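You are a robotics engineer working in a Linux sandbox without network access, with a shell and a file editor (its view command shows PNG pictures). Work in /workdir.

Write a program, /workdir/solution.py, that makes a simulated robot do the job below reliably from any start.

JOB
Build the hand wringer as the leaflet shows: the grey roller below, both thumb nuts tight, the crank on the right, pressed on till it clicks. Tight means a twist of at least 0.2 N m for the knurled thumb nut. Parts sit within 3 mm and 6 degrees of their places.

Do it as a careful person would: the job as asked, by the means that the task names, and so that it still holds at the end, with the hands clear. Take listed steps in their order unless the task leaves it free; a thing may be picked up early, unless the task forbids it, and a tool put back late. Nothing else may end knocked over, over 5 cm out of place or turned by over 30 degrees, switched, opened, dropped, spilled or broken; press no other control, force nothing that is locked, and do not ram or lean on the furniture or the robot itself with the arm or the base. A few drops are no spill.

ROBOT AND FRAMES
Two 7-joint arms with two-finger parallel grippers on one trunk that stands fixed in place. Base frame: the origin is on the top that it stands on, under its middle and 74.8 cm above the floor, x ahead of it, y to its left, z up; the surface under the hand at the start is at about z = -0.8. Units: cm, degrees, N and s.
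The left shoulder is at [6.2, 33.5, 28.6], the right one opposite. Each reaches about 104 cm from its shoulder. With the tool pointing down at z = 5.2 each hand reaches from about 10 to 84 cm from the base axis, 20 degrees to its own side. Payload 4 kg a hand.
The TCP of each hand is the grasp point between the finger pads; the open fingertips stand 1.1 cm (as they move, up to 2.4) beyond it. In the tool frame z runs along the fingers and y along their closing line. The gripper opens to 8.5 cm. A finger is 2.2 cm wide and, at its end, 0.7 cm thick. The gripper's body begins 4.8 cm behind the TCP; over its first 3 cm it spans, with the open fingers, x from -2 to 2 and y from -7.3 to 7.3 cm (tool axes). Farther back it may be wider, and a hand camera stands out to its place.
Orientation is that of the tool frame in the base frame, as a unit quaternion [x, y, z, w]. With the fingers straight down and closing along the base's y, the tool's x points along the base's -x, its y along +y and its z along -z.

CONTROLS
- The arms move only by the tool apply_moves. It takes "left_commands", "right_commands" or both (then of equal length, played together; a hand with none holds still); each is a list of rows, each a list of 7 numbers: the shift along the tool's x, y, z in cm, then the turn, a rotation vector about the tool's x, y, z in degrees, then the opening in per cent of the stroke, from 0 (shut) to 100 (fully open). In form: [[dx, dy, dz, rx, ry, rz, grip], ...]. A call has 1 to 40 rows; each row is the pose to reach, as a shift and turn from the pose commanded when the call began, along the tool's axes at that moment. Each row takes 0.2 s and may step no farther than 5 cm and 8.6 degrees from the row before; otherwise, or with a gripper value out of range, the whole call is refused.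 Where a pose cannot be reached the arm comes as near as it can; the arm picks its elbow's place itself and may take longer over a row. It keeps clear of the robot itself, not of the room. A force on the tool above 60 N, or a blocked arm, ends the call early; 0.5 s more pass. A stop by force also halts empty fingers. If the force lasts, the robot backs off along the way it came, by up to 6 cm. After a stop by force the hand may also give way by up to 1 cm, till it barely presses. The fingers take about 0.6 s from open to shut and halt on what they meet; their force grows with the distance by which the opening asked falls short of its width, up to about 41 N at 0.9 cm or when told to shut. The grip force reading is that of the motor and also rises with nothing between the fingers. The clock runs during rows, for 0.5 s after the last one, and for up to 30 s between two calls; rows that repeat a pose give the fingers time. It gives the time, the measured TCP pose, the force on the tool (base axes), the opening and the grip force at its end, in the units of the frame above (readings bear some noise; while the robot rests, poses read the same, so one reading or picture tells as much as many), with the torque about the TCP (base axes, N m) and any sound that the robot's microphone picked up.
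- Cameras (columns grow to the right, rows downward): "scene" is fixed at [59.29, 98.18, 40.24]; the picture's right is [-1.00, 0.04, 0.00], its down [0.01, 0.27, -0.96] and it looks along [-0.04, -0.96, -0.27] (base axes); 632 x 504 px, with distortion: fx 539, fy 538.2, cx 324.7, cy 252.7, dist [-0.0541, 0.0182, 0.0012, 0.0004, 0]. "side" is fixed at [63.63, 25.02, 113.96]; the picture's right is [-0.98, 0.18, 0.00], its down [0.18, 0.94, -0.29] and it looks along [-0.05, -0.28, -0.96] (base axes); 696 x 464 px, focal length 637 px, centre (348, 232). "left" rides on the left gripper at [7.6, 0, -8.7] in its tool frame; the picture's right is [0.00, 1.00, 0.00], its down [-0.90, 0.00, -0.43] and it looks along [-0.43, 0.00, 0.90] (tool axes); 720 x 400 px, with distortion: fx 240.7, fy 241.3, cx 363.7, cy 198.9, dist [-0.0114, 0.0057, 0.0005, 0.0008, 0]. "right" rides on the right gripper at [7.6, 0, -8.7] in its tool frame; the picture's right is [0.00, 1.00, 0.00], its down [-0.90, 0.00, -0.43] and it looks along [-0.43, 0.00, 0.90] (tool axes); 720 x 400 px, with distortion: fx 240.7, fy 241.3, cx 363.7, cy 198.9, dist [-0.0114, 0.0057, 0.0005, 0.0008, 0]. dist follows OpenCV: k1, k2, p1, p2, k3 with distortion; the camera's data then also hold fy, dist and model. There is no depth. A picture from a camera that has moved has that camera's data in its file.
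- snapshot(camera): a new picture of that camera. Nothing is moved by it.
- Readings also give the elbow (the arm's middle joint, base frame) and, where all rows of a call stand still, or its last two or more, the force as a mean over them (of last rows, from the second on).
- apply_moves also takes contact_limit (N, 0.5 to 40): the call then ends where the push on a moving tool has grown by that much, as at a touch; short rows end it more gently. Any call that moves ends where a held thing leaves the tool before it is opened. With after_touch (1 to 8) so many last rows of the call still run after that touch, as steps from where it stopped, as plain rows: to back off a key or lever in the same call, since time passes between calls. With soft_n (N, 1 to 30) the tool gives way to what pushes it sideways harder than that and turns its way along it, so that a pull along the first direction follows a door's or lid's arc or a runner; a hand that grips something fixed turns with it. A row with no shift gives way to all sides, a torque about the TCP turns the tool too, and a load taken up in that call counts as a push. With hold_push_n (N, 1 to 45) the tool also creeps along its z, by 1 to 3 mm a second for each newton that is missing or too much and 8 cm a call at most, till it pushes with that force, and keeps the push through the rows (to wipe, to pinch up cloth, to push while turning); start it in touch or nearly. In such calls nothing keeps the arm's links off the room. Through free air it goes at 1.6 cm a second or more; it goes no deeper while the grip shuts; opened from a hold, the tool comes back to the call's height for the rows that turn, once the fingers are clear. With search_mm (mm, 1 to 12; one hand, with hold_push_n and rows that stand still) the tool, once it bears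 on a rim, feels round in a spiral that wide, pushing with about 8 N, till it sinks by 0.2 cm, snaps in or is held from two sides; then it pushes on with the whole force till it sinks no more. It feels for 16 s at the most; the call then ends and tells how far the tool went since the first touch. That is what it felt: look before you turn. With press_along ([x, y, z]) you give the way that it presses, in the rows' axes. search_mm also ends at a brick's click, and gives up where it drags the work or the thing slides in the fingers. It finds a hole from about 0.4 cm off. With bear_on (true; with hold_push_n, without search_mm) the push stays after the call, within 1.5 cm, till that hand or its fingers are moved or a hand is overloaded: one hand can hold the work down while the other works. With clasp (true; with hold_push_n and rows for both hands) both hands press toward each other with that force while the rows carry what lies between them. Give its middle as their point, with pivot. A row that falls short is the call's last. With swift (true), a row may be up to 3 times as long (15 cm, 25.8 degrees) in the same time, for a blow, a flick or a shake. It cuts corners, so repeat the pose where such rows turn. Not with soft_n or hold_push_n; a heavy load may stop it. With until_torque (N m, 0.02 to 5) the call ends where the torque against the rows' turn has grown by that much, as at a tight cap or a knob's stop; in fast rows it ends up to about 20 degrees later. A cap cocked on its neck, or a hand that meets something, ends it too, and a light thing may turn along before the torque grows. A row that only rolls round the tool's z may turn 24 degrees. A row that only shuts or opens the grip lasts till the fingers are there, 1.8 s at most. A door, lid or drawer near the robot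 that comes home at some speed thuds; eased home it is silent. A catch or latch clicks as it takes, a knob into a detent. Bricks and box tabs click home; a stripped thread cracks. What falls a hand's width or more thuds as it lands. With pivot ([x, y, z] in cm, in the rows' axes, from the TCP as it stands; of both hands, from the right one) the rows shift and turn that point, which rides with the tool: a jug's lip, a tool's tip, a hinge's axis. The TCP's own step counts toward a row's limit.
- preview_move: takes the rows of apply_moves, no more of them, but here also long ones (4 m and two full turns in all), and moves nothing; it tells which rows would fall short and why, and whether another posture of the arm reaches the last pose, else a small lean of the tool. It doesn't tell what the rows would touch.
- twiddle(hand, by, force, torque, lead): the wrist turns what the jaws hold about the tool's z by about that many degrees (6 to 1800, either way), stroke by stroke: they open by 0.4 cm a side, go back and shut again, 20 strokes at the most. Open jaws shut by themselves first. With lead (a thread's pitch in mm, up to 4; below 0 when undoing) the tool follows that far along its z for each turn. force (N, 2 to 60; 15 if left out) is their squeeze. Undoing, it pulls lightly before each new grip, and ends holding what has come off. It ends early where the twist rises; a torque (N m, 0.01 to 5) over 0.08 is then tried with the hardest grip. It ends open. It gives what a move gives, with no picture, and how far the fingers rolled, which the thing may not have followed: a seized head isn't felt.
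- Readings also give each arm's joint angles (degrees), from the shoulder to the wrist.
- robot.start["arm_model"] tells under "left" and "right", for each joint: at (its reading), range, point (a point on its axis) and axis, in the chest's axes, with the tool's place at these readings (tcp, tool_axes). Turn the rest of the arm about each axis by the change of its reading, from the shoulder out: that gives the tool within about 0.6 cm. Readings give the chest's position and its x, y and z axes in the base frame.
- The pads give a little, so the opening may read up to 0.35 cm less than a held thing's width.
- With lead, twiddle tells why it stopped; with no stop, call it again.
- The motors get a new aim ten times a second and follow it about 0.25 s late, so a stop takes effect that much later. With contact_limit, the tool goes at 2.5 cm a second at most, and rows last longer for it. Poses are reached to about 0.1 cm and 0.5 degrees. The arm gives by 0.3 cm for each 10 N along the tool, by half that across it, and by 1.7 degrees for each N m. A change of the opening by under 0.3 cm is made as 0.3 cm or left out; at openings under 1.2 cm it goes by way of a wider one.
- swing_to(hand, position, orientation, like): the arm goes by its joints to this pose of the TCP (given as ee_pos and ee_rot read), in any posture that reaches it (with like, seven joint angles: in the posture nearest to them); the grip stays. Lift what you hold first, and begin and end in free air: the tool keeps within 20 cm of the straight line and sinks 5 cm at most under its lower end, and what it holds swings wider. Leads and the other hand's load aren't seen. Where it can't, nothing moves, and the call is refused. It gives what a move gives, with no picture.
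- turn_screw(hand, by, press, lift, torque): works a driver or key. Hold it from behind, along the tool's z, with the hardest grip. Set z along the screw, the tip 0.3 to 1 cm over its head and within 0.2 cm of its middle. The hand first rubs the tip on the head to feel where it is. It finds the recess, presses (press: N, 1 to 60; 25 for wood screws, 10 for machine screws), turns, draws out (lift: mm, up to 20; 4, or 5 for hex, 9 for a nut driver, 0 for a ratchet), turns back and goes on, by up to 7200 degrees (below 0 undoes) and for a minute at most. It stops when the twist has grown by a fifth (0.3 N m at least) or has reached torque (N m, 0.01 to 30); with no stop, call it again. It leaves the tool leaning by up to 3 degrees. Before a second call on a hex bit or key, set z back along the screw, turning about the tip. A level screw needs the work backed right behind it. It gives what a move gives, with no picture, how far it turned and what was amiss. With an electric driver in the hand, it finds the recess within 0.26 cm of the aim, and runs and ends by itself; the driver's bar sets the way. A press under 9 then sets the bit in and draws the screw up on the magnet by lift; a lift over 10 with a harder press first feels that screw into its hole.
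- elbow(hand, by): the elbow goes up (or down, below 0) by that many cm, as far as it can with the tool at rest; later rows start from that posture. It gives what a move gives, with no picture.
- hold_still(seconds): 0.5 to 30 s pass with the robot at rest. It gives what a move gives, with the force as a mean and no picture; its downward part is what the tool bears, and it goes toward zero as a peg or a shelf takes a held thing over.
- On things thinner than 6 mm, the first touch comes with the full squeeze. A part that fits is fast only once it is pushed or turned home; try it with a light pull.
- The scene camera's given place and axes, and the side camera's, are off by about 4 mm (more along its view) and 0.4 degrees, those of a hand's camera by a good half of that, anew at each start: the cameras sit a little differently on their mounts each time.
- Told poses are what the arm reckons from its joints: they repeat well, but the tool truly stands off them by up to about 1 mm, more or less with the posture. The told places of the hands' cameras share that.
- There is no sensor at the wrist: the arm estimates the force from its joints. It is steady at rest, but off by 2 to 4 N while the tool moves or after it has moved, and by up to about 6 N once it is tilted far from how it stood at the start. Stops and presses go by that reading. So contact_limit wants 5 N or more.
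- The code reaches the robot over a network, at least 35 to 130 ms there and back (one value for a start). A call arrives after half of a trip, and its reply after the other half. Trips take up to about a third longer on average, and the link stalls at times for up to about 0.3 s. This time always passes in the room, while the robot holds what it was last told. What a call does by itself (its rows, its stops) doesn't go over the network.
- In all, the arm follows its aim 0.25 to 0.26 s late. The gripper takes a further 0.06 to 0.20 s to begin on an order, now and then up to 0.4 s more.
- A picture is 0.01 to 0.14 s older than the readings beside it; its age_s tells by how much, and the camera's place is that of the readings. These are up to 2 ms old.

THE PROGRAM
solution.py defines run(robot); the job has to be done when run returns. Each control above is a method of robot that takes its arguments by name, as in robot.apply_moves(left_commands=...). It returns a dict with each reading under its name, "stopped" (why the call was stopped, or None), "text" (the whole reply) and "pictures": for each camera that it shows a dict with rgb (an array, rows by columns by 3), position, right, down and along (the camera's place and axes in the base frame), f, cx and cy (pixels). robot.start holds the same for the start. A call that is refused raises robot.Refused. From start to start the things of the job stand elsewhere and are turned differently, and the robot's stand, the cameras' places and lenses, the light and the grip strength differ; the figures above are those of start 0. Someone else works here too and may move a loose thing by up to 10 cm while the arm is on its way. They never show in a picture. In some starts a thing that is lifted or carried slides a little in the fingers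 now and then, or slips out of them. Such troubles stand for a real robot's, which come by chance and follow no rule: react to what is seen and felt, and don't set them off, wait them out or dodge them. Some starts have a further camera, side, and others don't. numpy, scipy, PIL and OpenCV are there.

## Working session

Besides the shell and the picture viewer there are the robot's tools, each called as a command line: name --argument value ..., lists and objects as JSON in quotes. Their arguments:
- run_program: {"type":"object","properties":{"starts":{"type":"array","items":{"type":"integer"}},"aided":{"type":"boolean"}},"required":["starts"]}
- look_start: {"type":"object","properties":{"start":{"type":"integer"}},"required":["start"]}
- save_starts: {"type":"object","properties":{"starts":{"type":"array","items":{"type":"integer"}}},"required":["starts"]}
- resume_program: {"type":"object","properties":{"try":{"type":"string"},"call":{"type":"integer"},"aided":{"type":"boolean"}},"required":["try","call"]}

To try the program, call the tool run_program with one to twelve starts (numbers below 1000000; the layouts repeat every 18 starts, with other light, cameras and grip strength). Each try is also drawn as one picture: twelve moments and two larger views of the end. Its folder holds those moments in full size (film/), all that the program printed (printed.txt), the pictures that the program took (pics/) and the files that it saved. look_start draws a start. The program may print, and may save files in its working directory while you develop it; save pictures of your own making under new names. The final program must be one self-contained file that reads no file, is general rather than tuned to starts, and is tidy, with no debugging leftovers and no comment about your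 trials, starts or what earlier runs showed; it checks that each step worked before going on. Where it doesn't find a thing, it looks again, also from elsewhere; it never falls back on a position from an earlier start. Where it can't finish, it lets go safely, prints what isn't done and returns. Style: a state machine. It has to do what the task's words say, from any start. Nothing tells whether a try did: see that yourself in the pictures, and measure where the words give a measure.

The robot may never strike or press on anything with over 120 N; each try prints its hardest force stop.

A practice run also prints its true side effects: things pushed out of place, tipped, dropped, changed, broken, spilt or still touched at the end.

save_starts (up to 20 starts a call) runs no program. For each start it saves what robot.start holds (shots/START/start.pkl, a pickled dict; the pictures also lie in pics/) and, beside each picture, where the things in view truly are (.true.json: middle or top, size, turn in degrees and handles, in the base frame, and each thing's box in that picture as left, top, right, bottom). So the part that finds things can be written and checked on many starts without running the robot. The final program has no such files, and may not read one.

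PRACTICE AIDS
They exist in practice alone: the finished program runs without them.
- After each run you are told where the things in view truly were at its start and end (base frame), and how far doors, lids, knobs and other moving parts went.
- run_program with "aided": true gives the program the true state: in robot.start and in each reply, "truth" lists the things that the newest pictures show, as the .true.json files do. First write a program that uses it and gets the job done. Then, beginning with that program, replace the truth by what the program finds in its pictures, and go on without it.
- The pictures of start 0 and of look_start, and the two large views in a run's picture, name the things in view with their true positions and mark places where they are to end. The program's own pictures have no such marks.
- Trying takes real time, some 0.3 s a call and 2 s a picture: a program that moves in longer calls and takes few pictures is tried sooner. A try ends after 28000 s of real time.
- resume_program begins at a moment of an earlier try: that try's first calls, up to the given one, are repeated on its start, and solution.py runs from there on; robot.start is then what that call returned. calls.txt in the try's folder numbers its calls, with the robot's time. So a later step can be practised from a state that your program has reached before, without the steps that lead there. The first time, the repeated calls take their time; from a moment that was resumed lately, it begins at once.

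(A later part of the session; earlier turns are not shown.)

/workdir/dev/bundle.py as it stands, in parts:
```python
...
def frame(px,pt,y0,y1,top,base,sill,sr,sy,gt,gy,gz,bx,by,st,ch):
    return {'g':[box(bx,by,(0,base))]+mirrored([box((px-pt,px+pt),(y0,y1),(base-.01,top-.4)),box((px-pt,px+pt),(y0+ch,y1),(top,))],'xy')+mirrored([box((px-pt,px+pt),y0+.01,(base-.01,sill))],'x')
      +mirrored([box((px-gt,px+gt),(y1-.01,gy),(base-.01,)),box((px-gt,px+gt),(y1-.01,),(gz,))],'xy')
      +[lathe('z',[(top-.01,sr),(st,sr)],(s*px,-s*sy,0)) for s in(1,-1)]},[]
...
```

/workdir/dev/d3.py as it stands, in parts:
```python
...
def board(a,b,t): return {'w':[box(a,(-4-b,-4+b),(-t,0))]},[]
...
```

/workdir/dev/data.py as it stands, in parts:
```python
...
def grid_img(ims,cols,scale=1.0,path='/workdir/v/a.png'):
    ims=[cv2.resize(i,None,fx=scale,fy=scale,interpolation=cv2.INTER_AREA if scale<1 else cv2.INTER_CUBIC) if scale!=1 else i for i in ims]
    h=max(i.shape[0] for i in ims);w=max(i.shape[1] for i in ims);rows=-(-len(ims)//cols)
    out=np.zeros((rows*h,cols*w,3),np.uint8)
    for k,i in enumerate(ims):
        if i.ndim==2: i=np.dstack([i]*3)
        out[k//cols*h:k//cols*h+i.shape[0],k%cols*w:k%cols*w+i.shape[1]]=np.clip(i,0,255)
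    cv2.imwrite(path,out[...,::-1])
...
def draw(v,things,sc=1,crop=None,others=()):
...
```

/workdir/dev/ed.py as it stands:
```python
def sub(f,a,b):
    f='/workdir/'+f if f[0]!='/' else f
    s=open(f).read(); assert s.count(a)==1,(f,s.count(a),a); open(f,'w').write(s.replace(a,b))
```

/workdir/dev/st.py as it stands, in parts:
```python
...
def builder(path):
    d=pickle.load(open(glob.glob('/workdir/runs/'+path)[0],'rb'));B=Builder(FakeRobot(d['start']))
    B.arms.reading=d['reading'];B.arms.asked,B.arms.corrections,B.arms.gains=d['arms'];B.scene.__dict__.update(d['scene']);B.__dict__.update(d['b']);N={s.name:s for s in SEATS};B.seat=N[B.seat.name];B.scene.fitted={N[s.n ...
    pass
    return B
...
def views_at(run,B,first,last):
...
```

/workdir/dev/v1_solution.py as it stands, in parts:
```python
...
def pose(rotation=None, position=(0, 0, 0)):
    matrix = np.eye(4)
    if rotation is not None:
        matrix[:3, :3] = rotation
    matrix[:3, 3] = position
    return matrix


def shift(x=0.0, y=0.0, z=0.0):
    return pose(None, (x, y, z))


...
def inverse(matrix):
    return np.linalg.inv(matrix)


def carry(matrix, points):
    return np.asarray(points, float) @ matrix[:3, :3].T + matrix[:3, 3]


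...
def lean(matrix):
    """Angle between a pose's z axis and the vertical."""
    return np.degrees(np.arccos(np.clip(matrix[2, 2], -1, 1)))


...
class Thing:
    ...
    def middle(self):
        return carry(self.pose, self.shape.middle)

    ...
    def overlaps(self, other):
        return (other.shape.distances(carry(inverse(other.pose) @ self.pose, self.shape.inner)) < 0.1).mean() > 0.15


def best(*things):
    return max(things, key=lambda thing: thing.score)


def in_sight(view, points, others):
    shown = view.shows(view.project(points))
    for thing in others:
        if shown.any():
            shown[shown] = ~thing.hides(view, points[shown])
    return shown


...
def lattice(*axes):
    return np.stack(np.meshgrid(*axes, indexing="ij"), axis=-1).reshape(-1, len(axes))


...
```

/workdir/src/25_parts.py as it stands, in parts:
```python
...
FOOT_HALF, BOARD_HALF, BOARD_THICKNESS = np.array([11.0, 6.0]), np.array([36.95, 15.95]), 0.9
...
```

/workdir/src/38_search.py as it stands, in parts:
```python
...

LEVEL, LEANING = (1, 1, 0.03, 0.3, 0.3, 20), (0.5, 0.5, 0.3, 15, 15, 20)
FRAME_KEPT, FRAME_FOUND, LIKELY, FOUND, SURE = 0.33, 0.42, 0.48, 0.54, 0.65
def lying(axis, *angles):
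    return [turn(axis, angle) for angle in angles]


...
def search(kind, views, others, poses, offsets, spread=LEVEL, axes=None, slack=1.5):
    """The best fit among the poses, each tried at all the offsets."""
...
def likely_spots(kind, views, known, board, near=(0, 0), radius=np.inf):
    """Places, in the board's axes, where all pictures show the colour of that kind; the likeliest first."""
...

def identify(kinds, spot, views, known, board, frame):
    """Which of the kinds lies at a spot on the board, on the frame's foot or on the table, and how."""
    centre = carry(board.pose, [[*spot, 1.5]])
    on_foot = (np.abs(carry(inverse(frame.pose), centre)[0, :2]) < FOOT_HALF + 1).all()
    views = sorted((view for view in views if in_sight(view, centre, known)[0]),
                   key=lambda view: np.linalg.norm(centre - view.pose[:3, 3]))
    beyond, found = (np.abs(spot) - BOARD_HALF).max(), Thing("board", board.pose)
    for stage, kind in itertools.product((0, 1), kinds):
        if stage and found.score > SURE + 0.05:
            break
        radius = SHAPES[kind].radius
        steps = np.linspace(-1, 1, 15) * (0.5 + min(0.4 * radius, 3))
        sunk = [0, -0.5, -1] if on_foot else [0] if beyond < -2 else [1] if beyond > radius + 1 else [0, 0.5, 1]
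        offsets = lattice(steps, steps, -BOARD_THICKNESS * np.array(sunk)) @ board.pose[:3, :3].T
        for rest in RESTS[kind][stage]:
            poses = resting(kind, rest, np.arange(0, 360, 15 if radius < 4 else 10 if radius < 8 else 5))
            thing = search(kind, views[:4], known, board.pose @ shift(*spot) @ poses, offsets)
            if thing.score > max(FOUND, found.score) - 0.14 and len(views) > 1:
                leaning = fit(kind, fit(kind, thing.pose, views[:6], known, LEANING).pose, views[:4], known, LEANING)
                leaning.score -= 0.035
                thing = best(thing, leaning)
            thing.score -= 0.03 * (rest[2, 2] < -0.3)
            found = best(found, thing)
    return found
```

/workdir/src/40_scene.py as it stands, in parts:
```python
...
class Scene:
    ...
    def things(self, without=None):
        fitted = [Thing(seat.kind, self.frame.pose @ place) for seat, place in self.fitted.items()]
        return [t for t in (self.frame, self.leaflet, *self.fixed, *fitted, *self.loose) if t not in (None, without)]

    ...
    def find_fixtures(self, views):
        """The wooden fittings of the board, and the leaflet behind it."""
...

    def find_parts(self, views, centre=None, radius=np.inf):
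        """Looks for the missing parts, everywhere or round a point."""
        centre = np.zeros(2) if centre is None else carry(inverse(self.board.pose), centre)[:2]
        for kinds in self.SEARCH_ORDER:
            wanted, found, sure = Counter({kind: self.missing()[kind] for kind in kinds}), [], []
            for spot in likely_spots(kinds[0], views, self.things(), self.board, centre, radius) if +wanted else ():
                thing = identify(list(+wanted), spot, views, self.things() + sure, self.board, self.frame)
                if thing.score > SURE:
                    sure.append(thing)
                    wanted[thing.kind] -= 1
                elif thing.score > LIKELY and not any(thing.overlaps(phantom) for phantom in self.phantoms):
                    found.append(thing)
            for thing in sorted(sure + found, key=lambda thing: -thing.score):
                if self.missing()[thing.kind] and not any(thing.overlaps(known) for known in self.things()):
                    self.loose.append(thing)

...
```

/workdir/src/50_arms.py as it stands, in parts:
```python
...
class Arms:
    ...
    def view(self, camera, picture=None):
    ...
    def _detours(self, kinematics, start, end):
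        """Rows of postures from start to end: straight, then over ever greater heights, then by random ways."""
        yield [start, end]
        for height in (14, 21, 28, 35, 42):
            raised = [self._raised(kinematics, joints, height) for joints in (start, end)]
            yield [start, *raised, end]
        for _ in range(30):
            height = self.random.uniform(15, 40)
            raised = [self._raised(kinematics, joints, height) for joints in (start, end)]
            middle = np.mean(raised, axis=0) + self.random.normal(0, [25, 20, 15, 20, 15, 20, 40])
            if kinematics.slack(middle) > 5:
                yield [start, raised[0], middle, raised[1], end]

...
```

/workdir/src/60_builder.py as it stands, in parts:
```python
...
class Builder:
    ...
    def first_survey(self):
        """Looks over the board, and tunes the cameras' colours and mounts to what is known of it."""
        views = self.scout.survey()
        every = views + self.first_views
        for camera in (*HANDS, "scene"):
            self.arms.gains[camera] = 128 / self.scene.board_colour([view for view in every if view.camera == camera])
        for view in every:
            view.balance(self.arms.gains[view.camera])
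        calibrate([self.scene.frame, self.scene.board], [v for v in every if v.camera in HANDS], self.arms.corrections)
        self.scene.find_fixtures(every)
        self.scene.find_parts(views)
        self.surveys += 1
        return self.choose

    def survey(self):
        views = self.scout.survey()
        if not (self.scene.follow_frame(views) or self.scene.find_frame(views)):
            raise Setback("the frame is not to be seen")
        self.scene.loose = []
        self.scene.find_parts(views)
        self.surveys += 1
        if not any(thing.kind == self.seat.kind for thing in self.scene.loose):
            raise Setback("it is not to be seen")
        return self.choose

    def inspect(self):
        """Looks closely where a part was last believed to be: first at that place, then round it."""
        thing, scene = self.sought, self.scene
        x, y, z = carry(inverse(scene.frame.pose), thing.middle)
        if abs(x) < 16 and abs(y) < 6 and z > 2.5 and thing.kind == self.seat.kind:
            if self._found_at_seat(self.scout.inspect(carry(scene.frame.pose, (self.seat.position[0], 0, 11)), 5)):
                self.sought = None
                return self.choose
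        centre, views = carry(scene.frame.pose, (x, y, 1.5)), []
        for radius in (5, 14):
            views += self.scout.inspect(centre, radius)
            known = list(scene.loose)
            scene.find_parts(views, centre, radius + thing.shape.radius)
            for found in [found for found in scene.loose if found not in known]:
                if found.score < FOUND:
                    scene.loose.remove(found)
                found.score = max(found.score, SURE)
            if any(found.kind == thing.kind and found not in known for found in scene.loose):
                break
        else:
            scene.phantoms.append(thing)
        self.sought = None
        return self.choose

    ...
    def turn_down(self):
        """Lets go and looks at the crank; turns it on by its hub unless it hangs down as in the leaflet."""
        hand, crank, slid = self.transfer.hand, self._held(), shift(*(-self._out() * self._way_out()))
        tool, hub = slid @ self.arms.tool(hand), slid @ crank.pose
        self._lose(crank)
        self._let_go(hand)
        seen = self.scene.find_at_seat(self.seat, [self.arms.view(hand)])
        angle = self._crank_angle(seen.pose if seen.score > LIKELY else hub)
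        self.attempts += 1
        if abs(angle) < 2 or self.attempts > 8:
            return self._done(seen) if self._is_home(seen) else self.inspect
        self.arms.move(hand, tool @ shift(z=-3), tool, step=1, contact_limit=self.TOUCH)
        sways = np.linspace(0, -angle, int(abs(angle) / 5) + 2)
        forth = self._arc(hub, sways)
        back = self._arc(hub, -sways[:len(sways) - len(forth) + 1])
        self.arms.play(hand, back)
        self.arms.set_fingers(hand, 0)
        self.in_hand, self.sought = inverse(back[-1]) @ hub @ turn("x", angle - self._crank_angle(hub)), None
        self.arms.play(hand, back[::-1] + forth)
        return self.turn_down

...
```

```bash
cd /workdir/dev && cat > t.py <<'EOF'
from ed import sub
sub('src/60_builder.py','if abs(angle) < 2 or self.attempts > 8:','if abs(angle) < 1 + self.attempts or self.attempts > 5:')
sub('src/60_builder.py','''                if found.score < FOUND:
                    scene.loose.remove(found)
''','''                again = found.kind == thing.kind and np.linalg.norm(found.middle - thing.middle) < 0.4
                if found.score < FOUND and not again:
                    scene.loose.remove(found)
''')
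sub('src/40_scene.py','''                if thing.score > SURE:
                    sure.append''','''                if any(thing.overlaps(known) for known in self.things() + sure):
                    continue
                if thing.score > SURE:
                    sure.append''')
sub('src/50_arms.py','for height in (14, 21, 28, 35, 42):','for height in (14, 17.5, 21, 24.5, 28, 32, 37, 42):')
sub('src/60_builder.py','''        self.scene.loose = []
        self.scene.find_parts(views)
        self.surveys += 1
        if not any(thing.kind == self.seat.kind for thing in self.scene.loose):
''','''        self.scene.loose = []
        self.scene.find_parts(views)
        self.surveys += 1
        if not any(thing.kind == self.seat.kind for thing in self.scene.loose):
            self.scene.phantoms, self.setbacks = [], self.setbacks + 2
''')
EOF
python3 t.py
cat > t.py <<'EOF'
from st import *
import time
B=builder('036_start15/st075_inspect.pkl'); vs=views_at('036_start15',B,76,91)
S=B.scene
print(len(vs),[ (t.kind,t.middle.round(1)) for t in S.loose])
c=carry(inverse(S.board.pose),[62.2,.2,4.4]);print(c)
print(likely_spots('liner',vs,S.things(),S.board,c[:2],20))
grid_img([draw(v,[],2,([62.2,.2,4.4],90)) for v in vs],3)
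EOF
python3 t.py
```

```text
8 [('yellow roller', array([33.1, 31.2,  2.4])), ('grey roller', array([71.9,  6.3,  2.4])), ('bar', array([63.9, -6.8,  1.5])), ('crank', array([15.8, 20.2,  1.5])), ('nut', array([50.2, 26.8,  1.2])), ('nut', array([56.6, 15.4,  1.2])), ('block', array([58.2, 23.9,  2.1])), ('block', array([28.6, 26.9,  3. ])), ('spring', array([27.1, 17.2,  1.4])), ('spring', array([27.2, 21.9,  1.4]))]
[-18.68   0.94   4.1 ]
[array([-22.83, -15.51]), array([-13.85,   3.9 ]), array([-19.26,   1.21]), array([-29.  , -14.13])]
```

View /workdir/v/a.png

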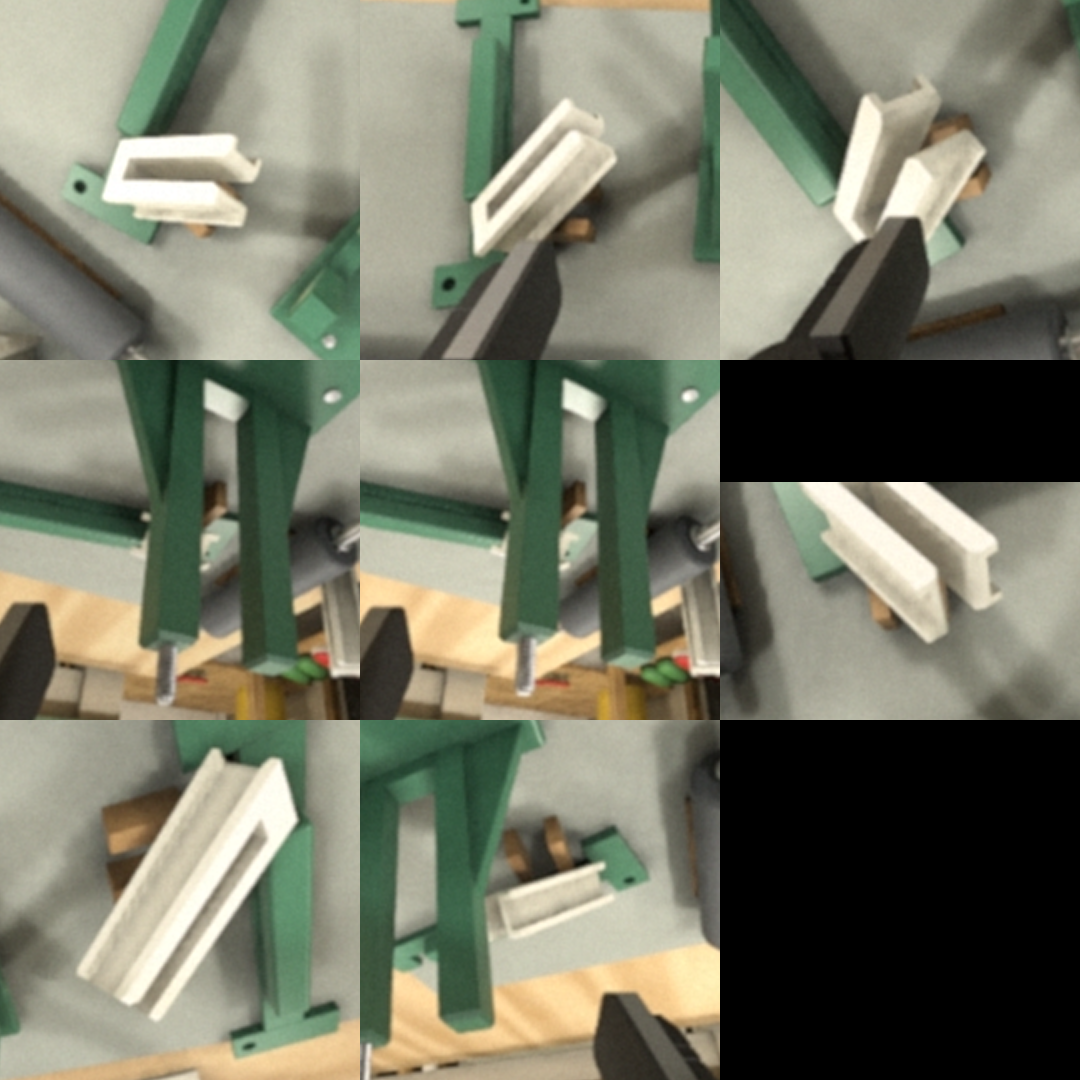

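```bash
cd /workdir/dev && cat > t.py <<'EOF'
from st import *
import time
B=builder('036_start15/st075_inspect.pkl'); vs=views_at('036_start15',B,76,91)
S=B.scene
def propped(kind, spot, views, known, board,seed=0,n=8,m=50,slack=4):
    centre = carry(board.pose, [[*spot, 2.5]])
    views = sorted((view for view in views if in_sight(view, centre, known)[0]),
                   key=lambda view: np.linalg.norm(centre - view.pose[:3, 3]))[:4]
    turns = Rotation.random(n*m, random_state=seed).as_matrix()
    poses = np.array([pose(r, centre[0]) @ shift(*-SHAPES[kind].middle) for r in turns])
    steps = np.linspace(-2, 2, 7)
    fs=[search(kind, views, known, batch, lattice(steps, steps, steps), (1,1,1,25,25,25), slack=slack) for batch in np.split(poses,n)]
    fs2=[fit(kind,f.pose,views,known,(1,1,1,25,25,25),reaches=(10,8,6,6,4,4,3,2,2,1.5)) for f in fs]
    print([round(f.score,2) for f in fs],[round(f.score,2) for f in fs2],len(views))
    return best(*fs2)
for sub_ in (vs[:2],vs[:6],vs[2:]):
  for seed in range(3):
    t0=time.time();t=propped('liner',(-19.26,1.21),sub_,S.things(),S.board,seed);print(t.score,t.middle,lean(t.pose),time.time()-t0)
EOF
python3 t.py | sed 's/np.float64//g'
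```

```text
[(0.44), (0.61), (0.4), (0.67), (0.39), (0.37), (0.66), (0.35)] [(0.61), (0.61), (0.42), (0.67), (0.48), (0.6), (0.68), (0.33)] 2
0.6769482186864807 [62.29  0.25  4.37] 59.34598872894146 3.9970695972442627
[(0.6), (0.39), (0.37), (0.41), (0.6), (0.35), (0.35), (0.35)] [(0.6), (0.5), (0.4), (0.48), (0.6), (0.5), (0.33), (0.35)] 2
0.6002828625770207 [62.29  0.23  4.36] 119.28243083432572 3.87768292427063
[(0.62), (0.41), (0.61), (0.42), (0.4), (0.39), (0.34), (0.68)] [(0.61), (0.41), (0.61), (0.68), (0.43), (0.41), (0.39), (0.68)] 2
0.6784363882812215 [62.29  0.25  4.37] 59.424465523882574 3.779702663421631
[(0.53), (0.57), (0.35), (0.62), (0.37), (0.37), (0.4), (0.32)] [(0.57), (0.57), (0.38), (0.62), (0.37), (0.37), (0.64), (0.33)] 4
0.6379869857723591 [62.29  0.23  4.39] 59.182924286601036 7.690093755722046
[(0.56), (0.36), (0.34), (0.35), (0.56), (0.41), (0.39), (0.35)] [(0.56), (0.34), (0.37), (0.64), (0.56), (0.42), (0.42), (0.34)] 4
0.6379426765340122 [62.29  0.23  4.39] 59.17827585792024 8.34236764907837
[(0.57), (0.37), (0.56), (0.53), (0.34), (0.36), (0.31), (0.44)] [(0.57), (0.38), (0.57), (0.64), (0.34), (0.36), (0.31), (0.64)] 4
0.6388668365595026 [62.29  0.23  4.39] 59.196514240738985 8.09818696975708
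[(0.65), (0.43), (0.37), (0.73), (0.33), (0.4), (0.73), (0.33)] [(0.68), (0.68), (0.42), (0.73), (0.34), (0.74), (0.74), (0.34)] 4
0.7387199665604252 [62.29  0.23  4.4 ] 59.11528756797005 8.173154592514038
[(0.42), (0.39), (0.35), (0.34), (0.65), (0.33), (0.37), (0.32)] [(0.67), (0.42), (0.38), (0.74), (0.67), (0.34), (0.35), (0.31)] 4
0.7370087317284798 [62.29  0.23  4.4 ] 59.05714110501081 8.773715019226074
[(0.67), (0.46), (0.68), (0.66), (0.31), (0.39), (0.38), (0.74)] [(0.68), (0.37), (0.68), (0.74), (0.31), (0.37), (0.74), (0.74)] 4
0.7393738756518884 [62.29  0.23  4.4 ] 59.175163554100706 9.063348531723022
```

```bash
cd /workdir/dev && cat > t.py <<'EOF'
from ed import sub
sub('src/38_search.py','''LEVEL, LEANING = (1, 1, 0.03, 0.3, 0.3, 20), (0.5, 0.5, 0.3, 15, 15, 20)''','''LEVEL, LEANING, ANYHOW = (1, 1, 0.03, 0.3, 0.3, 20), (0.5, 0.5, 0.3, 15, 15, 20), (1, 1, 1, 25, 25, 25)''')
sub('src/38_search.py','''def identify(kinds, spot, views, known, board, frame):
    """Which of the kinds lies at a spot on the board, on the frame's foot or on the table, and how."""
''','''def propped(kind, centre, views, known):
    """The best fit of a thing that leans on something near a point, in whatever way."""
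    middle, steps = shift(*SHAPES[kind].middle), np.linspace(-2, 2, 7)
    poses = np.array([pose(rotation, centre) for rotation in Rotation.random(400, 0).as_matrix()]) @ inverse(middle)

    def refined(guesses):
        return best(*(fit(kind, guess, views, known, ANYHOW, reaches=(10, 8, 6, 6, 4, 4, 3, 2, 2, 1.5)) for guess in guesses))

    thing = refined(search(kind, views, known, batch, lattice(steps, steps, steps), ANYHOW, slack=4).pose
                    for batch in np.split(poses, 8))
    return refined(thing.pose @ middle @ flip @ quarter @ inverse(middle)
                   for flip in lying("x", 0, 180) for quarter in lying("z", 0, 90))


def identify(kinds, spot, views, known, board, frame, thorough):
    """Which of the kinds lies at a spot on the board, on the frame's foot or on the table, and how."""
''')
sub('src/38_search.py','''            found = best(found, thing)
    return found
''','''            found = best(found, thing)
    for kind in kinds if thorough and found.score < SURE and len(views) > 1 else ():
        thing = propped(kind, centre[0] + UP, views[:4], known)
        thing.score -= 0.05
        found = best(found, thing)
    return found
''')
sub('src/40_scene.py','''    def find_parts(self, views, centre=None, radius=np.inf):''','''    def find_parts(self, views, centre=None, radius=np.inf, thorough=True):''')
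sub('src/40_scene.py','''self.things() + sure, self.board, self.frame)''','''self.things() + sure, self.board, self.frame, thorough)''')
sub('src/60_builder.py','''        self.scene.find_fixtures(every)
        self.scene.find_parts(views)''','''        self.scene.find_fixtures(every)
        self.scene.find_parts(views, thorough=False)''')
EOF
python3 t.py; python3 -c "
import scipy;print(scipy.__version__)
from scipy.spatial.transform import Rotation;import inspect;print(Rotation.random.__doc__[:1500])"; grep -n "^UP" ../src/*.py; ls ../runs/03[4-6]*/st*inspect.pkl | wc -l; sed -n '/def find_parts/,/def follow_frame/p' ../src/40_scene.py
```

```text
1.16.1
    

Rotation.random(cls, num=None, rng=None)

Generate uniformly distributed rotations.

Parameters
----------
num : int or None, optional
    Number of random rotations to generate. If None (default), then a
    single rotation is generated.
rng : {None, int, `numpy.random.Generator`}, optional
    If `rng` is passed by keyword, types other than `numpy.random.Generator` are
    passed to `numpy.random.default_rng` to instantiate a ``Generator``.
    If `rng` is already a ``Generator`` instance, then the provided instance is
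    used. Specify `rng` for repeatable function behavior.

    If this argument is passed by position or `random_state` is passed by keyword,
    legacy behavior for the argument `random_state` applies:

    - If `random_state` is None (or `numpy.random`), the `numpy.random.RandomState`
      singleton is used.
    - If `random_state` is an int, a new ``RandomState`` instance is used,
      seeded with `random_state`.
    - If `random_state` is already a ``Generator`` or ``RandomState`` instance then
      that instance is used.

    .. versionchanged:: 1.15.0
        As part of the `SPEC-007 <https://scientific-python.org/specs/spec-0007/>`_
        transition from use of `numpy.random.RandomState` to
        `numpy.random.Generator`, this keyword was changed from `random_state` to `rng`.
        For an interim period, both keywords will continue to work, although only one
        may be specified at a time. After the interim period, function calls usi
../src/25_parts.py:9:UP = np.array([0, 0, 1.0])
88
    def find_parts(self, views, centre=None, radius=np.inf, thorough=True):
        """Looks for the missing parts, everywhere or round a point."""
        centre = np.zeros(2) if centre is None else carry(inverse(self.board.pose), centre)[:2]
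        for kinds in self.SEARCH_ORDER:
            wanted, found, sure = Counter({kind: self.missing()[kind] for kind in kinds}), [], []
            for spot in likely_spots(kinds[0], views, self.things(), self.board, centre, radius) if +wanted else ():
                thing = identify(list(+wanted), spot, views, self.things() + sure, self.board, self.frame, thorough)
                if any(thing.overlaps(known) for known in self.things() + sure):
                    continue
                if thing.score > SURE:
                    sure.append(thing)
                    wanted[thing.kind] -= 1
                elif thing.score > LIKELY and not any(thing.overlaps(phantom) for phantom in self.phantoms):
                    found.append(thing)
            for thing in sorted(sure + found, key=lambda thing: -thing.score):
                if self.missing()[thing.kind] and not any(thing.overlaps(known) for known in self.things()):
                    self.loose.append(thing)

    def follow_frame(self, views, others=()):
```

```bash
cd /workdir/dev && cat > i1.py <<'EOF'
"""replays saved inspections with and without the free search"""
from st import *
import time,re,sys
fs=sorted(glob.glob('/workdir/runs/'+sys.argv[1]+'/st*inspect.pkl'))[int(sys.argv[2])::2]
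for f in fs:
    run,name=f.split('/')[-2:];n=int(name[2:5])
    ns=[int(x) for x in re.findall(r'^  \[(\d+)\]',open(f'/workdir/runs/{run}/log.txt').read(),re.M)]
    nx=min([x for x in ns if x>n],default=n+20)
    B=builder(run+'/'+name);S=B.scene;thing=B.sought
    x,y,z=carry(inverse(S.frame.pose),thing.middle)
    try: vs=views_at(run,B,n+1,nx)
    except Exception as e: print(run,name,'ERR',e);continue
    if abs(x)<16 and abs(y)<6 and z>2.5 and thing.kind==B.seat.kind: vs=vs[2:]
    if not vs: continue
    centre=carry(S.frame.pose,(x,y,1.5));known=list(S.loose);out=[]
    for r,v in ((5,vs[:2]),(14,vs))[:1+(len(vs)>2)]:
        res=[]
        for th in (False,True):
            S.loose=list(known);t0=time.time();S.find_parts(v,centre,r+thing.shape.radius,th)
            res.append(' '.join(f'{t.kind} {t.score:.2f} {t.middle.round(1)} {lean(t.pose):.0f}' for t in S.loose if t not in known))
        print(run,name,thing.kind,r,len(v),'|',res[0],'|','same' if res[0]==res[1] else 'DIFF '+res[1],f'{time.time()-t0:.0f}s',flush=True)
EOF
(OMP_NUM_THREADS=1 OPENBLAS_NUM_THREADS=1 python3 i1.py '03[4-6]*' 0 > /tmp/a0.txt 2>&1 &  OMP_NUM_THREADS=1 OPENBLAS_NUM_THREADS=1 python3 i1.py '03[4-6]*' 1 > /tmp/a1.txt 2>&1; wait); sort /tmp/a0.txt /tmp/a1.txt | grep -v "same [0-9]s"
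```

```text
034_start6 st143_inspect.pkl block 5 2 | block 0.64 [56.7 -2.1  1.3] 90 | same 20s
034_start7 st022_inspect.pkl spring 5 2 | spring 0.65 [38.2  3.1  1.7] 0 | same 13s
034_start7 st042_inspect.pkl liner 5 2 | liner 0.57 [35.5 -2.2  1.6] 90 | DIFF liner 0.77 [34.5 -2.9  0.6] 94 6s
034_start7 st048_inspect.pkl liner 14 6 | liner 0.57 [48.3 -3.5  0.8] 90 | DIFF liner 0.59 [33.3 -3.2  0.6] 90 32s
034_start7 st048_inspect.pkl liner 5 2 |  | DIFF liner 0.65 [37.6 -3.3  0.7] 90 10s
034_start7 st068_inspect.pkl liner 5 2 | liner 0.63 [42.7 -3.4  0.4] 90 | DIFF liner 0.90 [42.6 -3.5 -0.2] 90 6s
034_start7 st080_inspect.pkl liner 14 6 | liner 0.76 [47.6 -3.4 -0. ] 97 | DIFF liner 0.90 [34.3 -3.2 -0.3] 91 11s
034_start7 st100_inspect.pkl liner 5 2 | liner 0.60 [38.6 -3.2  0.3] 90 | DIFF liner 0.79 [37.4 -3.3 -0.2] 90 5s
034_start7 st106_inspect.pkl liner 5 2 | liner 0.67 [33.3 -3.   0.3] 90 | DIFF liner 0.90 [35.6 -3.3 -0.2] 90 5s
034_start7 st112_inspect.pkl liner 14 6 | liner 0.53 [38.1 -2.6  1.3] 90 | DIFF  21s
034_start7 st112_inspect.pkl liner 5 2 | liner 0.54 [30.9 -2.4  1.7] 90 | DIFF liner 0.79 [30.4 -2.5 -1.4] 90 6s
034_start7 st280_inspect.pkl spring 14 6 |  | same 41s
036_start15 st018_inspect.pkl liner 14 6 | liner 0.50 [73.2 12.3  4.4] 0 | same 31s
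036_start15 st018_inspect.pkl liner 5 2 | liner 0.52 [73.2 12.3  4.4] 0 | same 13s
036_start15 st130_inspect.pkl grey roller 5 2 | grey roller 0.71 [71.8  6.3  2.3] 0 bar 0.49 [65.6 -2.6  2.1] 3 liner 0.51 [61.9 -0.1  1.5] 90 | same 19s
036_start15 st225_inspect.pkl bar 5 2 | bar 0.75 [64.  -6.9  1.5] 0 | DIFF bar 0.75 [64.  -6.9  1.5] 0 liner 0.61 [62.6 -1.4  2.9] 98 12s
036_start15 st234_inspect.pkl spring 5 2 | spring 0.65 [27.2 22.   1.5] 1 | same 21s
036_start15 st418_inspect.pkl spring 5 2 | spring 0.64 [27.2 21.9  1.6] 2 | DIFF spring 0.66 [27.2 21.9  1.6] 1 5s
```

```bash
cd /workdir/dev && cat > t.py <<'EOF'
from ed import sub
sub('src/38_search.py','''        thing.score -= 0.05
        found = best(found, thing)
''','''        lowest = carry(inverse(board.pose) @ thing.pose, thing.shape.corners)[:, 2].min()
        thing.score = min(thing.score - 0.05, SURE - 0.01) * (lowest > -0.25 - BOARD_THICKNESS * max(sunk))
        found = best(found, thing)
''')
EOF
python3 t.py; sed -i 's/    x,y,z=carry(inverse(S.frame.pose),thing.middle)/    x,y,z=carry(inverse(S.frame.pose),thing.middle)\n    if S.leaflet: S.leaflet=Thing("leaflet",S.leaflet.pose)/' i1.py
(OMP_NUM_THREADS=1 OPENBLAS_NUM_THREADS=1 python3 i1.py '034_start7' 0 > /tmp/a0.txt 2>&1 &  OMP_NUM_THREADS=1 OPENBLAS_NUM_THREADS=1 python3 i1.py '034_start7' 1 > /tmp/a1.txt 2>&1; wait); sort /tmp/a0.txt /tmp/a1.txt | grep -v "same [0-9]s"; cat ../src/25_parts.py | sed -n 1,94p
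```

```text
034_start7 st022_inspect.pkl spring 5 2 | spring 0.65 [38.2  3.1  1.7] 0 | same 12s
034_start7 st042_inspect.pkl liner 5 2 |  | same 11s
034_start7 st048_inspect.pkl liner 14 6 |  | same 32s
034_start7 st048_inspect.pkl liner 5 2 |  | same 11s
034_start7 st080_inspect.pkl liner 14 6 |  | same 21s
034_start7 st112_inspect.pkl liner 14 6 |  | same 21s
034_start7 st112_inspect.pkl liner 5 2 |  | same 11s
034_start7 st280_inspect.pkl spring 14 6 |  | same 41s

# ---------------------------------------------------------------- the wringer

POST_X, STUD_Y, POST_TOP, STUD_TOP = 9.5, 1.95, 13.95, 15.6
FOOT_HALF, BOARD_HALF, BOARD_THICKNESS = np.array([11.0, 6.0]), np.array([36.95, 15.95]), 0.9
BOARD_FITTINGS = (("holder", -18, 0.5), ("holder", 19, 0.5), ("cradle", -23.5, -9.5), ("cradle", 21.5, -9.5))
FRAME_ON_BOARD = shift(0, 4, 0)
THREAD_PITCH, THREAD_RUN, TIGHT = 0.1, 0.6, 0.2
UP = np.array([0, 0, 1.0])


def roller_shape(paint, right_end):
    return Shape({paint: [lathe("x", [(-7.8, 1.8), (-7.6, 2), (7.6, 2), (7.8, 1.8)], sides=32)],
                  "steel": [lathe("x", [(-8.2, 0.9), (8.2, 0.9)], sides=16),
                            lathe("x", [(-10.72, 0.6), (right_end, 0.6)], sides=16)]}, spacing=0.4)


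SHAPES = {
    "board": Shape({"board": [box(*BOARD_HALF, (-BOARD_THICKNESS, 0))]}, spacing=1.5),
    "leaflet": Shape({"white": [np.vstack([box(21.1, (-9.5, 4.0), (0,)), box(21.1, (5.5, 5.7), (26.4,))])]},
                     spacing=1.2),
    "frame": Shape({"green": [box(*FOOT_HALF, (0.15, 0.93))]
                    + mirrored([box((8.8, 10.2), (1.26, 2.65), (0.9, POST_TOP))], "xy")
                    + mirrored([box((8.8, 10.2), 1.3, (0.9, 2.2))], "x")
                    + mirrored([box((9.14, 9.86), (2.6, 5.5), (0.9,)), box((9.14, 9.86), (2.6,), (9.4,))], "xy"),
                    "steel": [lathe("z", [(POST_TOP - 0.02, 0.28), (STUD_TOP, 0.28)], (s * POST_X, -s * STUD_Y, 0), 12)
                              for s in (-1, 1)]}, spacing=0.35),
    "liner": Shape({"white": mirrored([box((0.75, 1.15), (0.63, 1.7), (0.35, 7.85)), box((0.86, 1.15), (0.63, 1.7), (0,)),
                                       box((0.75, 1.05), (0.7, 1.7), (8.2,))], "xy")
                    + mirrored([box(0.8, (0.63, 1.2), (0.35, 7.85)), box(0.8, (0.7, 1.2), (8.2,)),
                                box(0.9, (0.63, 1.08), (0,))], "y")
                    + [box(1.15, 0.65, (0, 1.2))]}, spacing=0.3),
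    "block": Shape({"gold": [box(0.69, 0.58, (0, 1.9)), box(0.77, 1.2, (1.87, 3.08)),
                             lathe("z", [(3.0, 0.475), (4.85, 0.475), (5, 0.41)], sides=16)]
                    + mirrored([box((0.75, 1.15), 1.7, (2.12, 2.83)), box((0.86, 1.15), 1.7, (1.87,)),
                                box((0.75, 1.05), 1.7, (3.08,))], "x")}, spacing=0.18),
    "spring": Shape({"coil": [lathe("z", [(0, 0.76), (0.13, 0.89), (2.07, 0.89), (2.2, 0.76)], sides=32)]}, spacing=0.15,
                    holes=[(lathe("z", [(z, 0.62)]), way * UP) for z, way in ((0.14, -1), (2.06, 1))]),
    "nut": Shape({"gold": [lathe("z", [(0.6, 1.24), (1.68, 1.24)], sides=36), lathe("z", [(0, 0.71), (0.62, 0.71)])]},
                 holes=[(lathe("z", [(1.68, 0.29)], sides=16), UP), (lathe("z", [(0, 0.38)], sides=16), -UP)],
                 spacing=0.16),
    "bar": Shape({"green": [box(8.42, 1.0, (0, 0.78)), box(5.2, 0.79, (0.76, 2.32))]
                  + mirrored([box((8.4, 10.6), 2.8, (0, 0.78))], "x")}, spacing=0.3,
                 holes=[(lathe("z", [(z, 0.35)], (s * POST_X, -s * STUD_Y, 0)), way * UP)
                        for s in (-1, 1) for z, way in ((0, -1), (0.78, 1))]),
    "grey roller": roller_shape("slate", 10.72),
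    "yellow roller": roller_shape("gold", 12.75),
    "crank": Shape({"red": [lathe("x", [(0, 1.17), (2.18, 1.17)], sides=32),
                            np.vstack([box((0, 0.77), 0.75, (-0.5,)),
                                       lathe("x", [(0, 0.78), (0.77, 0.78)], (0, 0, -5.55), 12)])],
                    "wood": [lathe("x", [(0.75, 0.58), (4.2, 0.93), (5.7, 0.8)], (0, 0, -5.55), 16)]},
                   holes=[(lathe("x", [(0, 0.76)]), np.array([-1.0, 0, 0]))], spacing=0.2),
    "floor": Shape({"white": [box(90, (-90, -20), (-1.2, -1))]}, spacing=30),
    "column": Shape({"white": [lathe("z", [(0, 5.0), (33, 5.0)], sides=12), box(5.6, 5.6, (-1, 0.3))]}, spacing=5),
    "mast": Shape({"white": [lathe("z", [(-1, 5.6), (8, 5.6)], sides=12), box((-9, 7.5), 4, (8, 12)),
                             box((-5, 2), 2, (12, 90))]}, spacing=5),
    "pad strip": Shape({"board": [box((1.09, 1.1), 0.26, (-3.78, -0.38))]}, spacing=0.1),
    "holder": Shape({"wood": mirrored([box(1.4, (0.78, 1.58), (0, 2.1))], "y")}),
    "cradle": Shape({"wood": mirrored([box(5.05, (1.4, 1.9), (0, 0.5))], "y")}),
}
SPIN_AXIS = {"spring": 2, "nut": 2, "grey roller": 0, "yellow roller": 0}

# Where each part belongs in the frame's axes, in the leaflet's order, and the height at which it starts to go in.
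Seat = namedtuple("Seat", "name kind position entry")
SIDES = (("left", -1), ("right", 1))
SEATS = (
    *(Seat(f"{name} liner", "liner", (side * POST_X, 0, 2.2), POST_TOP) for name, side in SIDES),
    Seat("grey roller", "grey roller", (0, 0, 3.97), POST_TOP + 0.6),
    Seat("yellow roller", "yellow roller", (0, 0, 7.97), POST_TOP + 0.6),
    *(Seat(f"{name} pressure block", "block", (side * POST_X, 0, 8.6), POST_TOP - 1.0) for name, side in SIDES),
    *(Seat(f"{name} spring", "spring", (side * POST_X, 0, 11.68), 13.6) for name, side in SIDES),
    Seat("top bar", "bar", (0, 0, 14.1), STUD_TOP),
    *(Seat(f"{name} thumb nut", "nut", (side * POST_X, -side * STUD_Y, 14.8), STUD_TOP) for name, side in SIDES),
    Seat("crank", "crank", (11.15, 0, 7.97), 12.8),
)


def seated_poses(seat):
    """A part's poses in its seat; the crank goes on with its arm pointing any way."""
    return [shift(*seat.position) @ turn("x", angle) for angle in range(0, 360 if seat.kind == "crank" else 1, 15)]


def way_out(seat):
    """The direction, in the frame's axes, from which a part goes to its seat."""
    return np.array([1.0, 0, 0]) if seat.kind == "crank" else UP


def hover_distance(seat):
    """How far from its seat a part is clear of the whole frame."""
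    return 4.5 if seat.kind == "crank" else STUD_TOP + 2.2 - seat.position[2]


def entry_distance(seat):
    return seat.entry - seat.position @ way_out(seat)
```

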